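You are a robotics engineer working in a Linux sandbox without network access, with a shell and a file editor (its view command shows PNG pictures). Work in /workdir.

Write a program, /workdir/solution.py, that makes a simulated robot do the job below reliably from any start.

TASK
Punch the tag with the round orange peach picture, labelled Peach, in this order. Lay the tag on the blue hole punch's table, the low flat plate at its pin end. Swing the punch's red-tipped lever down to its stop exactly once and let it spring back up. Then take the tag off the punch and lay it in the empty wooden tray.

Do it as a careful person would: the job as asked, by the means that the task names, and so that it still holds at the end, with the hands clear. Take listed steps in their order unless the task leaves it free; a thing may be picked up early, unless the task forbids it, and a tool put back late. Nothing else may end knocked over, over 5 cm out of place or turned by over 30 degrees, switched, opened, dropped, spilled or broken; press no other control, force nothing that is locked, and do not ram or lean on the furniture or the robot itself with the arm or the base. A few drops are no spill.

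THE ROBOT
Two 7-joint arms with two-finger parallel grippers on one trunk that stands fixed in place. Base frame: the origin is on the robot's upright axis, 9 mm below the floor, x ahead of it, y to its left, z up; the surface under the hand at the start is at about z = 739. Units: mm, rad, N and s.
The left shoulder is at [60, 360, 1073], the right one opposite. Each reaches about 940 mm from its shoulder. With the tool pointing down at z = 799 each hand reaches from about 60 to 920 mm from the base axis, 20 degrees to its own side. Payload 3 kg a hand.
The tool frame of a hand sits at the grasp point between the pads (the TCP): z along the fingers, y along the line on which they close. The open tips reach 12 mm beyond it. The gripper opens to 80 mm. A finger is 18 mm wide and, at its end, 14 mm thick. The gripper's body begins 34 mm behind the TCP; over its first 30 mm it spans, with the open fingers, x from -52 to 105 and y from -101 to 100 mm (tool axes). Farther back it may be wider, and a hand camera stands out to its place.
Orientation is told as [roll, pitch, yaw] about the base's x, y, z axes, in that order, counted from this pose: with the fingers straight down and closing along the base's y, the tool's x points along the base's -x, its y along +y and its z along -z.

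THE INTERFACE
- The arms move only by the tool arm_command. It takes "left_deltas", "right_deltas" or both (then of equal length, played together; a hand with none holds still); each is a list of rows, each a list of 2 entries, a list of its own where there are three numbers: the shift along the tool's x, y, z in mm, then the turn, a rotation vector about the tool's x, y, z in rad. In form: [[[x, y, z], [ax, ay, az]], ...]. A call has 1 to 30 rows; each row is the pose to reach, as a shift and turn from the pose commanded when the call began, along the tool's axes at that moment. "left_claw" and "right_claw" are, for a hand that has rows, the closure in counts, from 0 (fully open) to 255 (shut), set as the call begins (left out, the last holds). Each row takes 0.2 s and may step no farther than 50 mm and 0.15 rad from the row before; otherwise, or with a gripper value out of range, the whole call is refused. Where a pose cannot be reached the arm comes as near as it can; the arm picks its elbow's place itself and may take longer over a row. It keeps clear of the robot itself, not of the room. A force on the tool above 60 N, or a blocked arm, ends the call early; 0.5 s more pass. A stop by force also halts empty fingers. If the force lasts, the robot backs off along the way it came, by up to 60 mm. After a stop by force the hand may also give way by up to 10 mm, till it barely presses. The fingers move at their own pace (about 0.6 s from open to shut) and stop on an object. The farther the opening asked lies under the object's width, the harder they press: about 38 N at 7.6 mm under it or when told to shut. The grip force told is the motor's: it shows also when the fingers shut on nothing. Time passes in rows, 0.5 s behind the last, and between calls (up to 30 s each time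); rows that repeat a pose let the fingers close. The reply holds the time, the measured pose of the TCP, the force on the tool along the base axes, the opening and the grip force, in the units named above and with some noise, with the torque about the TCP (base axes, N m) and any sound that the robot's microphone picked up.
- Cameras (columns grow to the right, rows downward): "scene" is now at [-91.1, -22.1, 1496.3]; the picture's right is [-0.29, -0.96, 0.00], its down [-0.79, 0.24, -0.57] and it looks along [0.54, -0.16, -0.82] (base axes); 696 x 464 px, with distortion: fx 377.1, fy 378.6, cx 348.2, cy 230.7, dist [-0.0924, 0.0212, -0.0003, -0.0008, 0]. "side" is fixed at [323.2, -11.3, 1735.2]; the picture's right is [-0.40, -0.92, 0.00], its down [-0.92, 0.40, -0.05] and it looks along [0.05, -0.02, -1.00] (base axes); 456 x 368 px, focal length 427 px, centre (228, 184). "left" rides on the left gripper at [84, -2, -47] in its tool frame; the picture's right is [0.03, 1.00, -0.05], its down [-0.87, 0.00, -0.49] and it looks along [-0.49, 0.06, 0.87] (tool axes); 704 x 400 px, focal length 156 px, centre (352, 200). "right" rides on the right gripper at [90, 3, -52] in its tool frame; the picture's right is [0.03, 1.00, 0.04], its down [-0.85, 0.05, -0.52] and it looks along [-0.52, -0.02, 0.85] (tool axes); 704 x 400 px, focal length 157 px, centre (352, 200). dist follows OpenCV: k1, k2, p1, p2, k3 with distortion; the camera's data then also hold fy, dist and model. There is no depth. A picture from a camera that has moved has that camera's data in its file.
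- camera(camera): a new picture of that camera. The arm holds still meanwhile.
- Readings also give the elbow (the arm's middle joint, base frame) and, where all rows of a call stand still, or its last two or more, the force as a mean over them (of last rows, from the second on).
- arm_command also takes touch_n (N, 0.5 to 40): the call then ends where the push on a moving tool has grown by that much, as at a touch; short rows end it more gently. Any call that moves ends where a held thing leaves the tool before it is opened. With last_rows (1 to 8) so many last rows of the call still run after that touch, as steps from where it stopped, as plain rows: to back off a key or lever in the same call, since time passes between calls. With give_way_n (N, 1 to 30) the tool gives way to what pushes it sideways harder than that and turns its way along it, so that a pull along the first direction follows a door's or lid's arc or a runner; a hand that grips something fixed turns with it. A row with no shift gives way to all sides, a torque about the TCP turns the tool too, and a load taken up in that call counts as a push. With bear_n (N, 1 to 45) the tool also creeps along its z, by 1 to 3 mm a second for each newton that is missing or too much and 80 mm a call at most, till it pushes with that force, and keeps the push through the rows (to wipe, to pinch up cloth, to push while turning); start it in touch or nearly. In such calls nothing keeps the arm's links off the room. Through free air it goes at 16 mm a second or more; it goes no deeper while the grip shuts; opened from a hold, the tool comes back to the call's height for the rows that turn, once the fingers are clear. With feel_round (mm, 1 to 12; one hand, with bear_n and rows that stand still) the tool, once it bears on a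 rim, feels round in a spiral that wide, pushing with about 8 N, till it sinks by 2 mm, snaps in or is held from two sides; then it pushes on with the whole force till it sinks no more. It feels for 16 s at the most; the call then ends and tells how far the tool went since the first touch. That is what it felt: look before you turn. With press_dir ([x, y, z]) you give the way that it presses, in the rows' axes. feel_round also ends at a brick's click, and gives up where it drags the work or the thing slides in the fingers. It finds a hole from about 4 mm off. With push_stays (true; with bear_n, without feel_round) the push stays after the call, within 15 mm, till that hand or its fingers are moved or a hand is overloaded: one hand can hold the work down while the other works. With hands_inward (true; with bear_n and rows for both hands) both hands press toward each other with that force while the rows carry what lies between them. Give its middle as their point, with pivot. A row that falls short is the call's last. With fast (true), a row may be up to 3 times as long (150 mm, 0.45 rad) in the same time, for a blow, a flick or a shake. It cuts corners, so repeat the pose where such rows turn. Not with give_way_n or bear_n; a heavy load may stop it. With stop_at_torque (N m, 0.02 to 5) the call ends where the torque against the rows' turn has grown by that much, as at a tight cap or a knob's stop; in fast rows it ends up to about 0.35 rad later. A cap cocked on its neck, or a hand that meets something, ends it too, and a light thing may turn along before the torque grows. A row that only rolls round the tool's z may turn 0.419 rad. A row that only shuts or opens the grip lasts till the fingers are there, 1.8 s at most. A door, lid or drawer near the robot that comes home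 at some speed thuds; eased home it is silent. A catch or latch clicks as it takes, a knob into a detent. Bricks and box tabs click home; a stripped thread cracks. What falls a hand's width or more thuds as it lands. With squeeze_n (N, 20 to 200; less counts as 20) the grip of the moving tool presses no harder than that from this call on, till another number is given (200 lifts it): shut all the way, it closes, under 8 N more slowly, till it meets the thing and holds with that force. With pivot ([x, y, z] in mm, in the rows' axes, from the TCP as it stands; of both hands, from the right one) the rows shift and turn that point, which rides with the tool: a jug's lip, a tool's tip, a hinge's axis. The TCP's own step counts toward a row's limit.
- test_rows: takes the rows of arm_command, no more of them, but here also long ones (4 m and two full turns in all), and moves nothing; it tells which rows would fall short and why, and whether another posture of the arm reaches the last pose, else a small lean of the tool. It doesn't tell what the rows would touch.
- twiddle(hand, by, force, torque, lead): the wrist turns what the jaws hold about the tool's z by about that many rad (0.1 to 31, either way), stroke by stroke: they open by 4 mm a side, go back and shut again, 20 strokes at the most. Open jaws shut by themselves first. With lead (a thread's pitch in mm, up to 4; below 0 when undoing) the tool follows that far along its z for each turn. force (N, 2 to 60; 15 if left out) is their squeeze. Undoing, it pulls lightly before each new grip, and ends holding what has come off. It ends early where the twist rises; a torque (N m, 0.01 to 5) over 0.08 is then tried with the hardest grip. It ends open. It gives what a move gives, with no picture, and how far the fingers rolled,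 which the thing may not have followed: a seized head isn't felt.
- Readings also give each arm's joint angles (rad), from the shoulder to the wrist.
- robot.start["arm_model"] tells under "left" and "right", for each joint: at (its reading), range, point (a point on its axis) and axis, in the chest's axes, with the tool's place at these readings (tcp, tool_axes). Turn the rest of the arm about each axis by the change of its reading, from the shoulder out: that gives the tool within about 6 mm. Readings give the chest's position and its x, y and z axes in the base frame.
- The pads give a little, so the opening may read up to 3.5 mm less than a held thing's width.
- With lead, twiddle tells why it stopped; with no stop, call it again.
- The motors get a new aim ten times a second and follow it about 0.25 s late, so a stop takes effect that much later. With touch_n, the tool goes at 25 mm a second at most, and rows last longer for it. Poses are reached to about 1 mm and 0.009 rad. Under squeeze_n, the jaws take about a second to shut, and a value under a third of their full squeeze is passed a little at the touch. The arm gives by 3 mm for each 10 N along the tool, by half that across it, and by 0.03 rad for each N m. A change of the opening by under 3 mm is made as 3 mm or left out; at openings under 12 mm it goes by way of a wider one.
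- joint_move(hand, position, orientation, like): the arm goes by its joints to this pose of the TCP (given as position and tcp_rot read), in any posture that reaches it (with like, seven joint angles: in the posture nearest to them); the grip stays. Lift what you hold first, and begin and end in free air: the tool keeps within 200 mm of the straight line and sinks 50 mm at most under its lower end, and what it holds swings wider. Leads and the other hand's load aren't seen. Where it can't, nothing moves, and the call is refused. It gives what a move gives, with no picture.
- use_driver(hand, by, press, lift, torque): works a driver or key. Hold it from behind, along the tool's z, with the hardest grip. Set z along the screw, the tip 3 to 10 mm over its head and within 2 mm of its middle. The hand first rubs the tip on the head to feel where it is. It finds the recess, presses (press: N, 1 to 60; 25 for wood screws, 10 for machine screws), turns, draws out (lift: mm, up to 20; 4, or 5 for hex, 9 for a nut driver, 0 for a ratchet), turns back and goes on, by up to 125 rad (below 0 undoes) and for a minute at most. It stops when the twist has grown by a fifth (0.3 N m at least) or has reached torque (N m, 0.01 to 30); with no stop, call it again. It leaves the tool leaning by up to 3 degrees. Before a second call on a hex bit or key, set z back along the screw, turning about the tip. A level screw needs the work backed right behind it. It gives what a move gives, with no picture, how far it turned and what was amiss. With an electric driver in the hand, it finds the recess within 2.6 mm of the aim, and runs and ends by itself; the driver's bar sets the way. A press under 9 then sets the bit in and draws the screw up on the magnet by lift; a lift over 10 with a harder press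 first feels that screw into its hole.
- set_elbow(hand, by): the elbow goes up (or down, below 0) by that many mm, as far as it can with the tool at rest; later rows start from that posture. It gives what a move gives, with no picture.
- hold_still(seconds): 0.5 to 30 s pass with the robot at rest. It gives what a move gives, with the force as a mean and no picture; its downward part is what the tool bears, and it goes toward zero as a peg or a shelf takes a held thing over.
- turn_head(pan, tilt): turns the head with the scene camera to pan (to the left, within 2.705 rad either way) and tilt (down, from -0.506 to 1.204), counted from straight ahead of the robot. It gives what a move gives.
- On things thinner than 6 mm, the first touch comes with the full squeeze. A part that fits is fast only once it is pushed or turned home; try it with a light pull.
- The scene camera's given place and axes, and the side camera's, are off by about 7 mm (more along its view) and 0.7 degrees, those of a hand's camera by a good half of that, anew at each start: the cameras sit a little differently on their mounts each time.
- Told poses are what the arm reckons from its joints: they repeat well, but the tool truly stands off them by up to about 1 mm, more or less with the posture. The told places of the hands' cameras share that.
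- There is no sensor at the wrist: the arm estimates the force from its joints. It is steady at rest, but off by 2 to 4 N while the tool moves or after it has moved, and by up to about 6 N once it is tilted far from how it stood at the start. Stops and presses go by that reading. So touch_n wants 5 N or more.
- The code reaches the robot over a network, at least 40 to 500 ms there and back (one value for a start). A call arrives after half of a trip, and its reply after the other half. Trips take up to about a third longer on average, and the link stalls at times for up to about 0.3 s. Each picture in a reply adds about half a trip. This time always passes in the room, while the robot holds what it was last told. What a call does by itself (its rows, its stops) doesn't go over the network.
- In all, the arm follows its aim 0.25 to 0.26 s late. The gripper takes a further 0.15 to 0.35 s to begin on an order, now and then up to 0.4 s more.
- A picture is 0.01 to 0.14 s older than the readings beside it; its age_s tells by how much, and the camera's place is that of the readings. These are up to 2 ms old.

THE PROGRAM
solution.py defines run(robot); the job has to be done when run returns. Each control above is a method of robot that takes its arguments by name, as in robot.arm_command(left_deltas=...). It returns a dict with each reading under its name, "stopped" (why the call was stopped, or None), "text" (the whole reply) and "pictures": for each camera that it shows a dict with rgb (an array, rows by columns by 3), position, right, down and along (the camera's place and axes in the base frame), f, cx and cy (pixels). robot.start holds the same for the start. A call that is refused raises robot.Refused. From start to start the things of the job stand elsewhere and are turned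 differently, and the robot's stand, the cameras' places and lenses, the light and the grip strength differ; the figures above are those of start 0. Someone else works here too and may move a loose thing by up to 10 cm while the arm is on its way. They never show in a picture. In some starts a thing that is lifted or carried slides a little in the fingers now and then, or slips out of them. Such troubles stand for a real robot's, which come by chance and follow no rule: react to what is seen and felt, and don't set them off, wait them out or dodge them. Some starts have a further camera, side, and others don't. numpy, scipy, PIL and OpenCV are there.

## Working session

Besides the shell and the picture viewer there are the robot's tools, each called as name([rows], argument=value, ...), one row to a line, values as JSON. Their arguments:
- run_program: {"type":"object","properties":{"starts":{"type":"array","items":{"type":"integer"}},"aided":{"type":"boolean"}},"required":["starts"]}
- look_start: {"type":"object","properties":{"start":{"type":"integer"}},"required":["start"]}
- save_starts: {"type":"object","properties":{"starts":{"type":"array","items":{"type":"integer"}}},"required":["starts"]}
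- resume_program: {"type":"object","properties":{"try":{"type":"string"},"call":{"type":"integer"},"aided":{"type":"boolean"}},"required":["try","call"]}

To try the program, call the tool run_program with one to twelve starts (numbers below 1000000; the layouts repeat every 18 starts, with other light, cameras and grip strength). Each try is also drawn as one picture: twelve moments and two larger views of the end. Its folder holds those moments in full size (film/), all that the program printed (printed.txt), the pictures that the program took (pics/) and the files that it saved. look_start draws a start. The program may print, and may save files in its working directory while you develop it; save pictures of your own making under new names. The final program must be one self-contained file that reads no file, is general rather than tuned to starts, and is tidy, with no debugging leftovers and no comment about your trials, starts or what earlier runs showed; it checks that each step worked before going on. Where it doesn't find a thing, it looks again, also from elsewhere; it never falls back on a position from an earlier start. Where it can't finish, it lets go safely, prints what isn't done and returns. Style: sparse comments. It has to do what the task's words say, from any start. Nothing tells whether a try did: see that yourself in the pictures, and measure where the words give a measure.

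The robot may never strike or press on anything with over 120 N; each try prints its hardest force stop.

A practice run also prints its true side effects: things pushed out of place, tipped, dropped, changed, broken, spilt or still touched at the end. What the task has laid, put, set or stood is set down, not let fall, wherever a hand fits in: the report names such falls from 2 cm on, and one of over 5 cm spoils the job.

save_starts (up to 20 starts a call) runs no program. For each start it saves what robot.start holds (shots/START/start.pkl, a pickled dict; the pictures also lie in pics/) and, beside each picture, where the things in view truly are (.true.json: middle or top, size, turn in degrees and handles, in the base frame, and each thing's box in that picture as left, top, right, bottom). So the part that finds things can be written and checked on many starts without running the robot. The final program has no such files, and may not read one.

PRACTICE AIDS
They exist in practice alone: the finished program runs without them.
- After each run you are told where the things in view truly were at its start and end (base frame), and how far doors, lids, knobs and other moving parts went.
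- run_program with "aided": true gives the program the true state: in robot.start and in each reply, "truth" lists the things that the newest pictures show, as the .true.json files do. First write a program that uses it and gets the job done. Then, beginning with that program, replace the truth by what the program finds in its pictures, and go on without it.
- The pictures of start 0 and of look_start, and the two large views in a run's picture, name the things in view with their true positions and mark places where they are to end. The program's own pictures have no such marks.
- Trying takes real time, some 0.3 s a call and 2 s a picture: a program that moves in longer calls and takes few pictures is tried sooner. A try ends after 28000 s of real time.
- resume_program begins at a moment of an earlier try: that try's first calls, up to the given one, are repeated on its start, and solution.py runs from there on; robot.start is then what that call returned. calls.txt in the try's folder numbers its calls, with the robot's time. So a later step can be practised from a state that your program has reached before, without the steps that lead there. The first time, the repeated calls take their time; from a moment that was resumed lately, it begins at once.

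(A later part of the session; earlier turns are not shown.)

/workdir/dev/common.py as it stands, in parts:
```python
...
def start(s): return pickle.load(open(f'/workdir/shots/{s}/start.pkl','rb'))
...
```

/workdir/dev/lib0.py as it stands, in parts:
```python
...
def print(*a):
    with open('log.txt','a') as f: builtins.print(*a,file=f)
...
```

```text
truly, parts that move: tag punch lever turns from 0 (shut) to 21 (open) degrees: -0 at the start, -0 to 21 on the way, -0 at the end; thread tension dial turns from 0 (shut) to 180 (open) degrees: 90 at the start, 90 to 90 on the way, 90 at the end; accessory drawer slides from 0 (shut) to 59 (open) mm: 0 at the start, 0 to 0 on the way, 0 at the end; presser foot slides from 0 (shut) to 9 (open) mm: 6.5 at the start, 6.5 to 6.5 on the way, 6.5 at the end; presser foot lever turns from 0 (shut) to 70 (open) degrees: 70 at the start, 70 to 70 on the way, 70 at the end; bobbin cover slides from 0 (shut) to 38 (open) mm: 0 at the start, 0 to 0 on the way, 0 at the end; feed dog slides from -1 (shut) to 3 (open) mm: -0 at the start, -0 to -0 on the way, -0 at the end; punch pin slides from 0 (shut) to 6 (open) mm: -0 at the start, -0 to -0 on the way, -0 at the end

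start 26014: the program ran to its end; ended at 216 s after 153 calls; force stops 0; side effects: none; picture: runs/043_start26014/film.png
truly, at the start (base frame, mm): peach tag middle [519.0, 274.0, 798.0], its own corners [[465.0, 306.0, 798.0], [466.0, 242.0, 798.0], [573.0, 243.0, 798.0], [573.0, 306.0, 798.0]], 100% lying open; tag punch's table top [471.0, 102.0, 791.0], turned -94.0 degrees; tag punch lever middle [565.0, 96.0, 846.0], turned to -0.0 degrees (shut 0.0, open 21.0); wooden tag tray middle [417.0, -208.0, 788.0], turned -113.0 degrees; thread take-up link middle [653.0, -383.0, 1051.0], slid to 0.0 (shut -2.0, open 37.0); needle bar middle [689.0, -389.0, 924.0], slid to 0.0 (shut -1.0, open 23.0); thread tension dial middle [650.0, -442.0, 1023.0], turned to 90.0 degrees (shut 0.0, open 180.0); presser foot middle [703.0, -390.0, 897.0], slid to 6.4 (shut 0.0, open 9.0); presser foot lever middle [804.0, -384.0, 954.0], turned to 70.0 degrees (shut 0.0, open 70.0); bobbin cover middle [628.0, -385.0, 859.0], slid to 0.0 (shut 0.0, open 37.0); accessory drawer middle [684.0, -321.0, 820.0], slid to 0.0 (shut 0.0, open 58.0); feed dog middle [688.0, -389.0, 858.0], slid to -0.0 (shut -1.0, open 3.0); brown thread bobbin middle [648.0, -387.0, 849.0], turned -94.0 degrees; rotary hook middle [648.0, -387.0, 838.0], turned to -0.0 degrees (shut 0.0, open 360.0); cream ribbon reel middle [519.0, 274.0, 788.0], turned -94.0 degrees; plum tag middle [657.0, -56.0, 779.0], its own corners [[607.0, -18.0, 779.0], [599.0, -81.0, 779.0], [706.0, -94.0, 779.0], [714.0, -30.0, 779.0]], 100% lying open
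truly, at the end (base frame, mm): peach tag middle [416.0, -215.0, 783.0], its own corners [[467.0, -179.0, 785.0], [410.0, -153.0, 785.0], [365.0, -251.0, 783.0], [423.0, -277.0, 783.0]], 100% lying open; tag punch's table top [472.0, 102.0, 791.0], turned -94.0 degrees; tag punch lever middle [566.0, 96.0, 846.0], turned to -0.0 degrees (shut 0.0, open 21.0); wooden tag tray middle [417.0, -208.0, 788.0], turned -113.0 degrees; tag punch middle [542.0, 98.0, 807.0], turned -94.0 degrees; plum tag middle [657.0, -56.0, 779.0], its own corners [[607.0, -18.0, 779.0], [599.0, -81.0, 779.0], [706.0, -94.0, 779.0], [714.0, -30.0, 779.0]], 100% lying open; lemon tag middle [662.0, 29.0, 779.0], its own corners [[603.0, 52.0, 779.0], [614.0, -11.0, 779.0], [720.0, 6.0, 779.0], [710.0, 69.0, 779.0]], 100% lying open; apple tag middle [668.0, 113.0, 779.0], its own corners [[618.0, 150.0, 779.0], [612.0, 87.0, 779.0], [719.0, 77.0, 779.0], [725.0, 140.0, 779.0]], 100% lying open; bobbin cover middle [628.0, -385.0, 859.0], slid to 0.0 (shut 0.0, open 37.0); accessory drawer middle [684.0, -321.0, 820.0], slid to 0.0 (shut 0.0, open 58.0); brown thread bobbin middle [648.0, -387.0, 849.0], turned -94.0 degrees; needle bar middle [689.0, -389.0, 924.0], slid to 0.0 (shut -1.0, open 23.0); presser foot middle [703.0, -390.0, 897.0], slid to 6.4 (shut 0.0, open 9.0); cream ribbon reel middle [519.0, 274.0, 788.0], turned -94.0 degrees; feed dog middle [688.0, -389.0, 858.0], slid to -0.0 (shut -1.0, open 3.0)
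truly, parts that move: tag punch lever turns from 0 (shut) to 21 (open) degrees: -0 at the start, -0 to 21 on the way, -0 at the end; thread take-up link slides from -2 (shut) to 37 (open) mm: 0 at the start, 0 to 0 on the way, 0 at the end; needle bar slides from -1 (shut) to 23 (open) mm: 0 at the start, 0 to 0 on the way, 0 at the end; thread tension dial turns from 0 (shut) to 180 (open) degrees: 90 at the start, 90 to 90 on the way, 90 at the end; presser foot slides from 0 (shut) to 9 (open) mm: 6.4 at the start, 6.4 to 6.4 on the way, 6.4 at the end; presser foot lever turns from 0 (shut) to 70 (open) degrees: 70 at the start, 70 to 70 on the way, 70 at the end; bobbin cover slides from 0 (shut) to 37 (open) mm: 0 at the start, 0 to 0 on the way, 0 at the end; accessory drawer slides from 0 (shut) to 58 (open) mm: 0 at the start, 0 to 0 on the way, 0 at the end

start 27012: the program ran to its end; ended at 223 s after 153 calls; force stops 0; side effects: none; picture: runs/043_start27012/film.png
truly, at the start (base frame, mm): peach tag middle [485.0, 325.0, 801.0], its own corners [[426.0, 347.0, 801.0], [438.0, 284.0, 801.0], [543.0, 304.0, 801.0], [531.0, 367.0, 801.0]], 100% lying open; tag punch's table top [469.0, 148.0, 791.0], turned -83.0 degrees; tag punch lever middle [562.0, 159.0, 846.0], turned to -0.0 degrees (shut 0.0, open 21.0); wooden tag tray middle [496.0, -100.0, 787.0], turned 176.0 degrees; cream ribbon reel middle [485.0, 325.0, 790.0], turned -83.0 degrees; thread tension dial middle [743.0, -355.0, 1023.0], turned to 90.0 degrees (shut 0.0, open 180.0); plum tag middle [679.0, 26.0, 779.0], its own corners [[624.0, 54.0, 779.0], [628.0, -9.0, 779.0], [735.0, -2.0, 779.0], [731.0, 62.0, 779.0]], 100% lying open; tag punch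 middle [538.0, 156.0, 807.0], turned -83.0 degrees; bobbin cover middle [711.0, -303.0, 859.0], slid to 0.0 (shut 0.0, open 37.0); presser foot middle [786.0, -294.0, 897.0], slid to 6.4 (shut 0.0, open 9.0); accessory drawer middle [755.0, -229.0, 820.0], slid to 0.0 (shut 0.0, open 57.0); brown thread bobbin middle [731.0, -300.0, 849.0], turned -83.0 degrees; lemon tag middle [665.0, 110.0, 779.0], its own corners [[606.0, 129.0, 779.0], [620.0, 67.0, 779.0], [725.0, 91.0, 779.0], [711.0, 153.0, 779.0]], 100% lying open; muslin strip middle [643.0, 312.0, 779.0], its own corners [[580.0, 338.0, 779.0], [582.0, 287.0, 779.0], [706.0, 286.0, 779.0], [704.0, 337.0, 779.0]], 100% lying open; presser foot lever middle [884.0, -270.0, 953.0], turned to 70.0 degrees (shut 0.0, open 70.0); apple tag middle [659.0, 195.0, 779.0], its own corners [[603.0, 223.0, 779.0], [608.0, 159.0, 779.0], [716.0, 168.0, 779.0], [710.0, 232.0, 779.0]], 100% lying open
truly, at the end (base frame, mm): peach tag middle [511.0, -99.0, 783.0], its own corners [[461.0, -62.0, 785.0], [455.0, -125.0, 786.0], [562.0, -135.0, 783.0], [568.0, -72.0, 783.0]], 100% lying open; tag punch's table top [469.0, 148.0, 791.0], turned -83.0 degrees; tag punch lever middle [562.0, 159.0, 846.0], turned to -0.0 degrees (shut 0.0, open 21.0); wooden tag tray middle [496.0, -100.0, 787.0], turned 176.0 degrees; tag punch middle [539.0, 156.0, 807.0], turned -83.0 degrees; plum tag middle [679.0, 26.0, 779.0], its own corners [[624.0, 54.0, 779.0], [628.0, -9.0, 779.0], [735.0, -2.0, 779.0], [731.0, 62.0, 779.0]], 100% lying open; lemon tag middle [666.0, 110.0, 779.0], its own corners [[605.0, 127.0, 779.0], [622.0, 65.0, 779.0], [726.0, 93.0, 779.0], [710.0, 155.0, 779.0]], 100% lying open; bobbin cover middle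 [711.0, -303.0, 859.0], slid to 0.0 (shut 0.0, open 37.0); accessory drawer middle [755.0, -229.0, 820.0], slid to 0.0 (shut 0.0, open 57.0); thread tension dial middle [743.0, -355.0, 1023.0], turned to 90.0 degrees (shut 0.0, open 180.0); needle bar middle [772.0, -295.0, 924.0], slid to 0.0 (shut -1.0, open 23.0); apple tag middle [657.0, 194.0, 779.0], its own corners [[600.0, 220.0, 779.0], [607.0, 156.0, 779.0], [714.0, 168.0, 779.0], [707.0, 231.0, 779.0]], 100% lying open; presser foot middle [786.0, -294.0, 897.0], slid to 6.4 (shut 0.0, open 9.0)
truly, parts that move: tag punch lever turns from 0 (shut) to 21 (open) degrees: -0 at the start, -0 to 21 on the way, -0 at the end; thread tension dial turns from 0 (shut) to 180 (open) degrees: 90 at the start, 90 to 90 on the way, 90 at the end; bobbin cover slides from 0 (shut) to 37 (open) mm: 0 at the start, 0 to 0 on the way, 0 at the end; presser foot slides from 0 (shut) to 9 (open) mm: 6.4 at the start, 6.4 to 6.4 on the way, 6.4 at the end; accessory drawer slides from 0 (shut) to 57 (open) mm: 0 at the start, 0 to 0 on the way, 0 at the end; presser foot lever turns from 0 (shut) to 70 (open) degrees: 70 at the start, 70 to 70 on the way, 70 at the end; stitch width dial turns from 0 (shut) to 120 (open) degrees: 96 at the start, 96 to 96 on the way, 96 at the end; punch pin slides from 0 (shut) to 6 (open) mm: -0 at the start, -0 to -0 on the way, -0 at the end

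start 28007: the program ran to its end; ended at 217 s after 154 calls; force stops 0; side effects: none; picture: runs/043_start28007/film.png
truly, at the start (base frame, mm): peach tag middle [466.0, 358.0, 816.0], its own corners [[406.0, 383.0, 816.0], [416.0, 317.0, 816.0], [527.0, 334.0, 816.0], [517.0, 400.0, 816.0]], 100% lying open; tag punch's table top [442.0, 174.0, 808.0], turned -86.0 degrees; tag punch lever middle [540.0, 182.0, 866.0], turned to -0.0 degrees (shut 0.0, open 21.0); wooden tag tray middle [454.0, -274.0, 804.0], turned -17.0 degrees; cream ribbon reel middle [466.0, 358.0, 806.0], turned -85.0 degrees; tag punch middle [515.0, 180.0, 824.0], turned -86.0 degrees; plum tag middle [657.0, 39.0, 795.0], its own corners [[600.0, 70.0, 795.0], [602.0, 4.0, 795.0], [714.0, 7.0, 795.0], [712.0, 73.0, 795.0]], 100% lying open; muslin strip middle [631.0, 338.0, 795.0], its own corners [[567.0, 367.0, 795.0], [567.0, 314.0, 795.0], [696.0, 309.0, 795.0], [696.0, 362.0, 795.0]], 100% lying open; lemon tag middle [646.0, 127.0, 795.0], its own corners [[584.0, 149.0, 795.0], [597.0, 84.0, 795.0], [707.0, 104.0, 795.0], [695.0, 170.0, 795.0]], 100% lying open; bobbin cover middle [677.0, -306.0, 879.0], slid to 0.0 (shut 0.0, open 39.0); apple tag middle [643.0, 216.0, 795.0], its own corners [[585.0, 246.0, 795.0], [588.0, 180.0, 795.0], [701.0, 185.0, 795.0], [698.0, 251.0, 795.0]], 100% lying open; journal page middle [638.0, 501.0, 795.0], its own corners [[552.0, 546.0, 795.0], [567.0, 435.0, 795.0], [724.0, 456.0, 795.0], [709.0, 567.0, 795.0]], 100% lying open; thread tension dial middle [707.0, -361.0, 1050.0], turned to 90.0 degrees (shut 0.0, open 180.0); accessory drawer middle [725.0, -230.0, 838.0], slid to 0.0 (shut 0.0, open 60.0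)
truly, at the end (base frame, mm): peach tag middle [464.0, -277.0, 799.0], its own corners [[421.0, -228.0, 799.0], [400.0, -291.0, 799.0], [507.0, -326.0, 799.0], [528.0, -263.0, 799.0]], 100% lying open; tag punch's table top [443.0, 175.0, 808.0], turned -86.0 degrees; tag punch lever middle [540.0, 182.0, 866.0], turned to -0.0 degrees (shut 0.0, open 21.0); wooden tag tray middle [454.0, -274.0, 804.0], turned -17.0 degrees; plum tag middle [657.0, 39.0, 795.0], its own corners [[600.0, 70.0, 795.0], [602.0, 4.0, 795.0], [714.0, 7.0, 795.0], [712.0, 73.0, 795.0]], 100% lying open; tag punch middle [516.0, 180.0, 824.0], turned -86.0 degrees; bobbin cover middle [677.0, -306.0, 879.0], slid to 0.0 (shut 0.0, open 39.0); lemon tag middle [647.0, 126.0, 795.0], its own corners [[585.0, 146.0, 795.0], [600.0, 81.0, 795.0], [710.0, 106.0, 795.0], [695.0, 171.0, 795.0]], 100% lying open; accessory drawer middle [725.0, -230.0, 838.0], slid to 0.0 (shut 0.0, open 60.0); needle bar middle [740.0, -300.0, 947.0], slid to 0.0 (shut -1.0, open 24.0); thread tension dial middle [707.0, -361.0, 1050.0], turned to 90.0 degrees (shut 0.0, open 180.0); presser foot middle [755.0, -299.0, 919.0], slid to 6.6 (shut 0.0, open 10.0); apple tag middle [644.0, 215.0, 795.0], its own corners [[587.0, 246.0, 795.0], [589.0, 180.0, 795.0], [702.0, 184.0, 795.0], [699.0, 250.0, 795.0]], 100% lying open
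truly, parts that move: tag punch lever turns from 0 (shut) to 21 (open) degrees: -0 at the start, -0 to 21 on the way, -0 at the end; bobbin cover slides from 0 (shut) to 39 (open) mm: 0 at the start, 0 to 0 on the way, 0 at the end; thread tension dial turns from 0 (shut) to 180 (open) degrees: 90 at the start, 90 to 90 on the way, 90 at the end; accessory drawer slides from 0 (shut) to 60 (open) mm: 0 at the start, 0 to 0 on the way, 0 at the end; presser foot slides from 0 (shut) to 10 (open) mm: 6.6 at the start, 6.6 to 6.6 on the way, 6.6 at the end; punch pin slides from 0 (shut) to 6 (open) mm: -0 at the start, -0 to -0 on the way, -0 at the end; stitch width dial turns from 0 (shut) to 120 (open) degrees: 96 at the start, 96 to 96 on the way, 96 at the end; stitch length dial turns from 0 (shut) to 90 (open) degrees: 60 at the start, 60 to 60 on the way, 60 at the end

start 29000: the program ran to its end; ended at 209 s after 154 calls; force stops 0; side effects: none; picture: runs/043_start29000/film.png
truly, at the start (base frame, mm): peach tag middle [541.0, 291.0, 816.0], its own corners [[484.0, 323.0, 816.0], [486.0, 256.0, 816.0], [598.0, 259.0, 816.0], [597.0, 325.0, 816.0]], 100% lying open; tag punch's table top [494.0, 111.0, 808.0], turned -93.0 degrees; tag punch lever middle [592.0, 106.0, 866.0], turned to -0.0 degrees (shut 0.0, open 21.0); wooden tag tray middle [485.0, -31.0, 805.0], turned 158.0 degrees; thread take-up link middle [691.0, -392.0, 1079.0], slid to 0.0 (shut -2.0, open 39.0); cream ribbon reel middle [541.0, 291.0, 805.0], turned -93.0 degrees; plum tag middle [690.0, -51.0, 795.0], its own corners [[637.0, -12.0, 795.0], [630.0, -78.0, 795.0], [742.0, -90.0, 795.0], [749.0, -24.0, 795.0]], 100% lying open; thread tension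 dial middle [688.0, -454.0, 1050.0], turned to 90.0 degrees (shut 0.0, open 180.0); bobbin cover middle [665.0, -395.0, 879.0], slid to 0.0 (shut 0.0, open 39.0); journal page middle [729.0, 410.0, 795.0], its own corners [[650.0, 466.0, 795.0], [650.0, 354.0, 795.0], [809.0, 354.0, 795.0], [808.0, 466.0, 795.0]], 100% lying open; tag punch middle [567.0, 107.0, 824.0], turned -93.0 degrees; accessory drawer middle [723.0, -326.0, 838.0], slid to 0.0 (shut 0.0, open 60.0); lemon tag middle [690.0, 38.0, 795.0], its own corners [[632.0, 68.0, 795.0], [635.0, 2.0, 795.0], [748.0, 8.0, 795.0], [744.0, 74.0, 795.0]], 100% lying open; muslin strip middle [702.0, 249.0, 796.0], its own corners [[642.0, 287.0, 796.0], [635.0, 234.0, 795.0], [762.0, 212.0, 795.0], [769.0, 265.0, 796.0]], 100% lying open; brown thread bobbin middle [685.0, -396.0, 869.0], turned -93.0 degrees; presser foot middle [743.0, -399.0, 919.0], slid to 6.6 (shut 0.0, open 10.0)
truly, at the end (base frame, mm): peach tag middle [493.0, -28.0, 800.0], its own corners [[454.0, 24.0, 802.0], [428.0, -37.0, 802.0], [532.0, -81.0, 800.0], [558.0, -20.0, 800.0]], 100% lying open; tag punch's table top [495.0, 111.0, 808.0], turned -93.0 degrees; tag punch lever middle [592.0, 106.0, 866.0], turned to -0.0 degrees (shut 0.0, open 21.0); wooden tag tray middle [485.0, -31.0, 805.0], turned 158.0 degrees; tag punch middle [568.0, 107.0, 824.0], turned -93.0 degrees; plum tag middle [690.0, -51.0, 795.0], its own corners [[637.0, -12.0, 795.0], [630.0, -78.0, 795.0], [742.0, -90.0, 795.0], [749.0, -24.0, 795.0]], 100% lying open; lemon tag middle [691.0, 38.0, 795.0], its own corners [[633.0, 68.0, 795.0], [636.0, 2.0, 795.0], [748.0, 8.0, 795.0], [745.0, 74.0, 795.0]], 100% lying open; apple tag middle [699.0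, 127.0, 795.0], its own corners [[646.0, 165.0, 795.0], [640.0, 99.0, 795.0], [752.0, 89.0, 795.0], [758.0, 155.0, 795.0]], 100% lying open; bobbin cover middle [665.0, -395.0, 879.0], slid to 0.0 (shut 0.0, open 39.0); accessory drawer middle [723.0, -326.0, 838.0], slid to 0.0 (shut 0.0, open 60.0); brown thread bobbin middle [685.0, -396.0, 869.0], turned -93.0 degrees
truly, parts that move: tag punch lever turns from 0 (shut) to 21 (open) degrees: -0 at the start, -0 to 21 on the way, -0 at the end; thread take-up link slides from -2 (shut) to 39 (open) mm: 0 at the start, 0 to 0 on the way, 0 at the end; thread tension dial turns from 0 (shut) to 180 (open) degrees: 90 at the start, 90 to 90 on the way, 90 at the end; bobbin cover slides from 0 (shut) to 39 (open) mm: 0 at the start, 0 to 0 on the way, 0 at the end; accessory drawer slides from 0 (shut) to 60 (open) mm: 0 at the start, 0 to 0 on the way, 0 at the end; presser foot slides from 0 (shut) to 10 (open) mm: 6.6 at the start, 6.6 to 6.6 on the way, 6.6 at the end; feed dog slides from -1 (shut) to 3 (open) mm: -0 at the start, -0 to -0 on the way, -0 at the end; punch pin slides from 0 (shut) to 6 (open) mm: -0 at the start, -0 to -0 on the way, -0 at the end

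start 30010: the program ran to its end; ended at 223 s after 153 calls; force stops 0; side effects: none; picture: runs/043_start30010/film.png
truly, at the start (base frame, mm): peach tag middle [519.0, 275.0, 798.0], its own corners [[465.0, 306.0, 798.0], [465.0, 242.0, 798.0], [573.0, 243.0, 798.0], [573.0, 307.0, 798.0]], 100% lying open; tag punch's table top [471.0, 103.0, 791.0], turned -94.0 degrees; tag punch lever middle [565.0, 97.0, 846.0], turned to -0.0 degrees (shut 0.0, open 21.0); wooden tag tray middle [417.0, -208.0, 788.0], turned -113.0 degrees; thread take-up link middle [653.0, -383.0, 1051.0], slid to 0.0 (shut -2.0, open 37.0); needle bar middle [689.0, -389.0, 924.0], slid to 0.0 (shut -1.0, open 23.0); plum tag middle [657.0, -55.0, 779.0], its own corners [[607.0, -18.0, 779.0], [599.0, -81.0, 779.0], [707.0, -93.0, 779.0], [714.0, -30.0, 779.0]], 100% lying open; accessory drawer middle [684.0, -320.0, 820.0], slid to 0.0 (shut 0.0, open 58.0); thread tension dial middle [650.0, -442.0, 1023.0], turned to 90.0 degrees (shut 0.0, open 180.0); cream ribbon reel middle [519.0, 275.0, 788.0], turned -94.0 degrees; bobbin cover middle [628.0, -385.0, 859.0], slid to 0.0 (shut 0.0, open 37.0); presser foot middle [703.0, -390.0, 897.0], slid to 6.4 (shut 0.0, open 9.0); brown thread bobbin middle [648.0, -386.0, 849.0], turned -94.0 degrees; feed dog middle [688.0, -389.0, 858.0], slid to -0.0 (shut -1.0, open 3.0); presser foot lever middle [805.0, -384.0, 954.0], turned to 70.0 degrees (shut 0.0, open 70.0); lemon tag middle [658.0, 30.0, 779.0], its own corners [[603.0, 59.0, 779.0], [605.0, -4.0, 779.0], [713.0, 0.0, 779.0], [711.0, 64.0, 779.0]], 100% lying open
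truly, at the end (base frame, mm): peach tag middle [410.0, -218.0, 783.0], its own corners [[460.0, -180.0, 783.0], [401.0, -156.0, 783.0], [360.0, -255.0, 783.0], [418.0, -280.0, 783.0]], 100% lying open; tag punch's table top [472.0, 103.0, 791.0], turned -94.0 degrees; tag punch lever middle [565.0, 97.0, 846.0], turned to -0.0 degrees (shut 0.0, open 21.0); wooden tag tray middle [417.0, -208.0, 788.0], turned -113.0 degrees; tag punch middle [542.0, 98.0, 807.0], turned -94.0 degrees; plum tag middle [657.0, -55.0, 779.0], its own corners [[607.0, -18.0, 779.0], [599.0, -81.0, 779.0], [707.0, -93.0, 779.0], [714.0, -30.0, 779.0]], 100% lying open; lemon tag middle [661.0, 29.0, 779.0], its own corners [[604.0, 54.0, 779.0], [611.0, -9.0, 779.0], [718.0, 4.0, 779.0], [711.0, 67.0, 779.0]], 100% lying open; apple tag middle [668.0, 115.0, 779.0], its own corners [[617.0, 151.0, 779.0], [611.0, 88.0, 779.0], [719.0, 78.0, 779.0], [725.0, 141.0, 779.0]], 100% lying open; bobbin cover middle [628.0, -385.0, 859.0], slid to 0.0 (shut 0.0, open 37.0); accessory drawer middle [684.0, -320.0, 820.0], slid to 0.0 (shut 0.0, open 58.0); needle bar middle [689.0, -389.0, 924.0], slid to 0.0 (shut -1.0, open 23.0); thread tension dial middle [650.0, -442.0, 1023.0], turned to 90.0 degrees (shut 0.0, open 180.0); cream ribbon reel middle [509.0, 275.0, 788.0], turned -94.0 degrees; presser foot middle [703.0, -390.0, 897.0], slid to 6.4 (shut 0.0, open 9.0); brown backing card middle [792.0, -42.0, 779.0], its own corners [[738.0, 1.0, 779.0], [730.0, -70.0, 779.0], [847.0, -84.0, 779.0], [855.0, -13.0, 779.0]], 100% lying open
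truly, parts that move: tag punch lever turns from 0 (shut) to 21 (open) degrees: -0 at the start, -0 to 21 on the way, -0 at the end; thread take-up link slides from -2 (shut) to 37 (open) mm: 0 at the start, 0 to 0 on the way, 0 at the end; needle bar slides from -1 (shut) to 23 (open) mm: 0 at the start, 0 to 0 on the way, 0 at the end; accessory drawer slides from 0 (shut) to 58 (open) mm: 0 at the start, 0 to 0 on the way, 0 at the end; thread tension dial turns from 0 (shut) to 180 (open) degrees: 90 at the start, 90 to 90 on the way, 90 at the end; bobbin cover slides from 0 (shut) to 37 (open) mm: 0 at the start, 0 to 0 on the way, 0 at the end; presser foot slides from 0 (shut) to 9 (open) mm: 6.4 at the start, 6.4 to 6.4 on the way, 6.4 at the end; feed dog slides from -1 (shut) to 3 (open) mm: -0 at the start, -0 to -0 on the way, -0 at the end

start 31007: the program ran to its end; ended at 229 s after 159 calls; force stops 0; side effects: none; picture: runs/043_start31007/film.png
truly, at the start (base frame, mm): peach tag middle [488.0, 207.0, 736.0], its own corners [[438.0, 237.0, 736.0], [438.0, 178.0, 736.0], [538.0, 178.0, 736.0], [538.0, 237.0, 736.0]], 100% lying open; tag punch's table top [443.0, 48.0, 728.0], turned -94.0 degrees; tag punch lever middle [530.0, 42.0, 779.0], turned to -0.0 degrees (shut 0.0, open 21.0); wooden tag tray middle [379.0, -257.0, 725.0], turned 12.0 degrees; thread take-up link middle [610.0, -401.0, 968.0], slid to 0.0 (shut -2.0, open 34.0); thread tension dial middle [607.0, -456.0, 943.0], turned to 90.0 degrees (shut 0.0, open 180.0); presser foot lever middle [750.0, -403.0, 878.0], turned to 70.0 degrees (shut 0.0, open 70.0); presser foot middle [656.0, -408.0, 826.0], slid to 5.9 (shut 0.0, open 9.0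); bobbin cover middle [587.0, -403.0, 791.0], slid to 0.0 (shut 0.0, open 34.0); feed dog middle [643.0, -407.0, 790.0], slid to -0.0 (shut -1.0, open 3.0); accessory drawer middle [639.0, -343.0, 755.0], slid to 0.0 (shut 0.0, open 53.0); brown thread bobbin middle [605.0, -404.0, 782.0], turned -94.0 degrees; stitch width dial middle [594.0, -536.0, 913.0], turned to 96.0 degrees (shut 0.0, open 120.0); brown thread spool middle [675.0, -581.0, 1006.0], turned -94.0 degrees; journal page middle [657.0, 310.0, 717.0], its own corners [[587.0, 361.0, 717.0], [586.0, 261.0, 717.0], [726.0, 259.0, 717.0], [728.0, 359.0, 717.0]], 100% lying open; stitch length dial middle [580.0, -575.0, 914.0], turned to 60.0 degrees (shut 0.0, open 90.0)
truly, at the end (base frame, mm): peach tag middle [378.0, -262.0, 720.0], its own corners [[398.0, -207.0, 720.0], [340.0, -218.0, 720.0], [358.0, -316.0, 720.0], [416.0, -305.0, 720.0]], 100% lying open; tag punch's table top [443.0, 48.0, 728.0], turned -94.0 degrees; tag punch lever middle [530.0, 42.0, 779.0], turned to -0.0 degrees (shut 0.0, open 21.0); wooden tag tray middle [379.0, -257.0, 725.0], turned 12.0 degrees; tag punch middle [508.0, 44.0, 742.0], turned -94.0 degrees; plum tag middle [614.0, -98.0, 717.0], its own corners [[568.0, -63.0, 717.0], [561.0, -122.0, 717.0], [660.0, -134.0, 717.0], [667.0, -75.0, 717.0]], 100% lying open; lemon tag middle [616.0, -19.0, 717.0], its own corners [[565.0, 8.0, 717.0], [567.0, -51.0, 717.0], [667.0, -47.0, 717.0], [664.0, 12.0, 717.0]], 100% lying open; apple tag middle [625.0, 59.0, 717.0], its own corners [[578.0, 93.0, 717.0], [572.0, 35.0, 717.0], [671.0, 25.0, 717.0], [677.0, 83.0, 717.0]], 100% lying open; cream ribbon reel middle [491.0, 208.0, 726.0], turned -95.0 degrees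; accessory drawer middle [639.0, -343.0, 755.0], slid to 0.0 (shut 0.0, open 53.0); bobbin cover middle [587.0, -403.0, 791.0], slid to 0.0 (shut 0.0, open 34.0); brown backing card middle [740.0, -86.0, 717.0], its own corners [[690.0, -46.0, 717.0], [682.0, -112.0, 717.0], [790.0, -125.0, 717.0], [798.0, -59.0, 717.0]], 100% lying open; muslin strip middle [630.0, 168.0, 717.0], its own corners [[577.0, 202.0, 717.0], [571.0, 155.0, 717.0], [683.0, 134.0, 717.0], [690.0, 180.0, 717.0]], 100% lying open; needle bar middle [644.0, -407.0, 851.0], slid to 0.0 (shut -1.0, open 21.0); brown thread bobbin middle [605.0, -404.0, 782.0], turned -94.0 degrees; beige backing card middle [746.0, -1.0, 717.0], its own corners [[692.0, 34.0, 717.0], [690.0, -32.0, 717.0], [799.0, -36.0, 717.0], [801.0, 31.0, 717.0]], 100% lying open
truly, parts that move: tag punch lever turns from 0 (shut) to 21 (open) degrees: -0 at the start, -0 to 21 on the way, -0 at the end; thread take-up link slides from -2 (shut) to 34 (open) mm: 0 at the start, 0 to 0 on the way, 0 at the end; thread tension dial turns from 0 (shut) to 180 (open) degrees: 90 at the start, 90 to 90 on the way, 90 at the end; presser foot lever turns from 0 (shut) to 70 (open) degrees: 70 at the start, 70 to 70 on the way, 70 at the end; presser foot slides from 0 (shut) to 9 (open) mm: 5.9 at the start, 5.9 to 5.9 on the way, 5.9 at the end; bobbin cover slides from 0 (shut) to 34 (open) mm: 0 at the start, 0 to 0 on the way, 0 at the end; feed dog slides from -1 (shut) to 3 (open) mm: -0 at the start, -0 to -0 on the way, -0 at the end; accessory drawer slides from 0 (shut) to 53 (open) mm: 0 at the start, 0 to 0 on the way, 0 at the end
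```

```bash
cd /workdir; wc -c runs/043*/printed.txt | tail -13; cmp solution.py dev/final_v2.py && echo same; ls runs/043_start20012/pics | head -50 | tr '\n' ' '; python3 - <<'E'
import glob,re,cv2,numpy as np
tiles=[]
for d in sorted(glob.glob('runs/043*')):
    calls=[l.split() for l in open(d+'/calls.txt')]
    kinds=''.join('a' if c[-1]=='arm_command' else 'c' if c[-1]=='camera' else 'x' for c in calls)
    runs=[m.start() for m in re.finditer('ca{15,}',kinds)]
    P=sorted(glob.glob(d+'/pics/*right.png'))
    k=kinds[:runs[0]+1].count('c'); A=sorted(p for p in glob.glob(d+'/pics/*.png') if not p.split('/')[-1].startswith('000'))
    print(d,'strokes',len(runs),len(A),kinds.count('c'))
    ims=[cv2.imread(p)[40:340,202:502] for p in (A[k-2],P[-2])]
    t=np.hstack([cv2.resize(i,(225,225),interpolation=cv2.INTER_AREA) for i in ims]); cv2.putText(t,d[-5:],(4,16),0,.6,(0,255,255),2); tiles.append(t)
cv2.imwrite('view/a.png',np.vstack([np.hstack(tiles[i:i+3]) for i in range(0,12,3)]))
E
```

```text
0 runs/043_start20012/printed.txt
0 runs/043_start21001/printed.txt
0 runs/043_start22003/printed.txt
0 runs/043_start23002/printed.txt
0 runs/043_start24015/printed.txt
0 runs/043_start25017/printed.txt
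0 runs/043_start26014/printed.txt
0 runs/043_start27012/printed.txt
0 runs/043_start28007/printed.txt
0 runs/043_start29000/printed.txt
0 runs/043_start30010/printed.txt
0 runs/043_start31007/printed.txt
0 total
same
000_left.json 000_left.png 000_right.json 000_right.png 000_scene.json 000_scene.png 000_side.json 000_side.png 004_scene.json 004_scene.png 009_right.json 009_right.png 014_right.json 014_right.png 019_right.json 019_right.png 024_right.json 024_right.png 029_right.json 029_right.png 034_right.json 034_right.png 039_right.json 039_right.png 044_right.json 044_right.png 049_right.json 049_right.png 054_right.json 054_right.png 059_right.json 059_right.png 070_right.json 070_right.png 084_right.json 084_right.png 089_right.json 089_right.png 094_right.json 094_right.png 122_right.json 122_right.png 127_right.json 127_right.png 131_right.json 131_right.png 136_right.json 136_right.png 140_right.json 140_right.png runs/043_start20012 strokes 1 28 28
runs/043_start21001 strokes 1 28 28
runs/043_start22003 strokes 1 28 28
runs/043_start23002 strokes 1 28 28
runs/043_start24015 strokes 1 28 28
runs/043_start25017 strokes 1 28 28
runs/043_start26014 strokes 1 28 28
runs/043_start27012 strokes 1 28 28
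runs/043_start28007 strokes 1 28 28
runs/043_start29000 strokes 1 28 28
runs/043_start30010 strokes 1 28 28
runs/043_start31007 strokes 1 28 28
```

View /workdir/view/a.png

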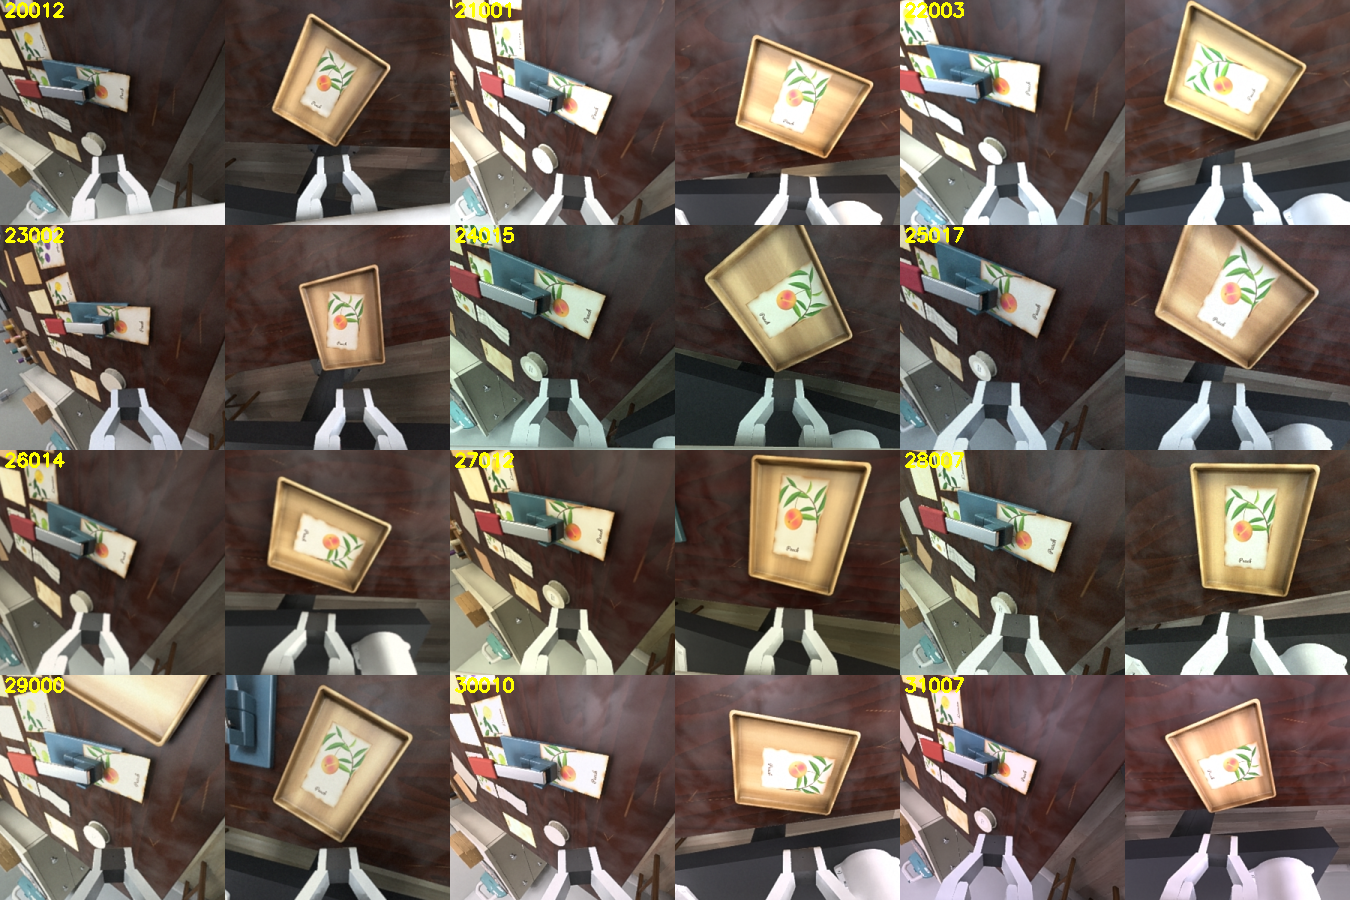

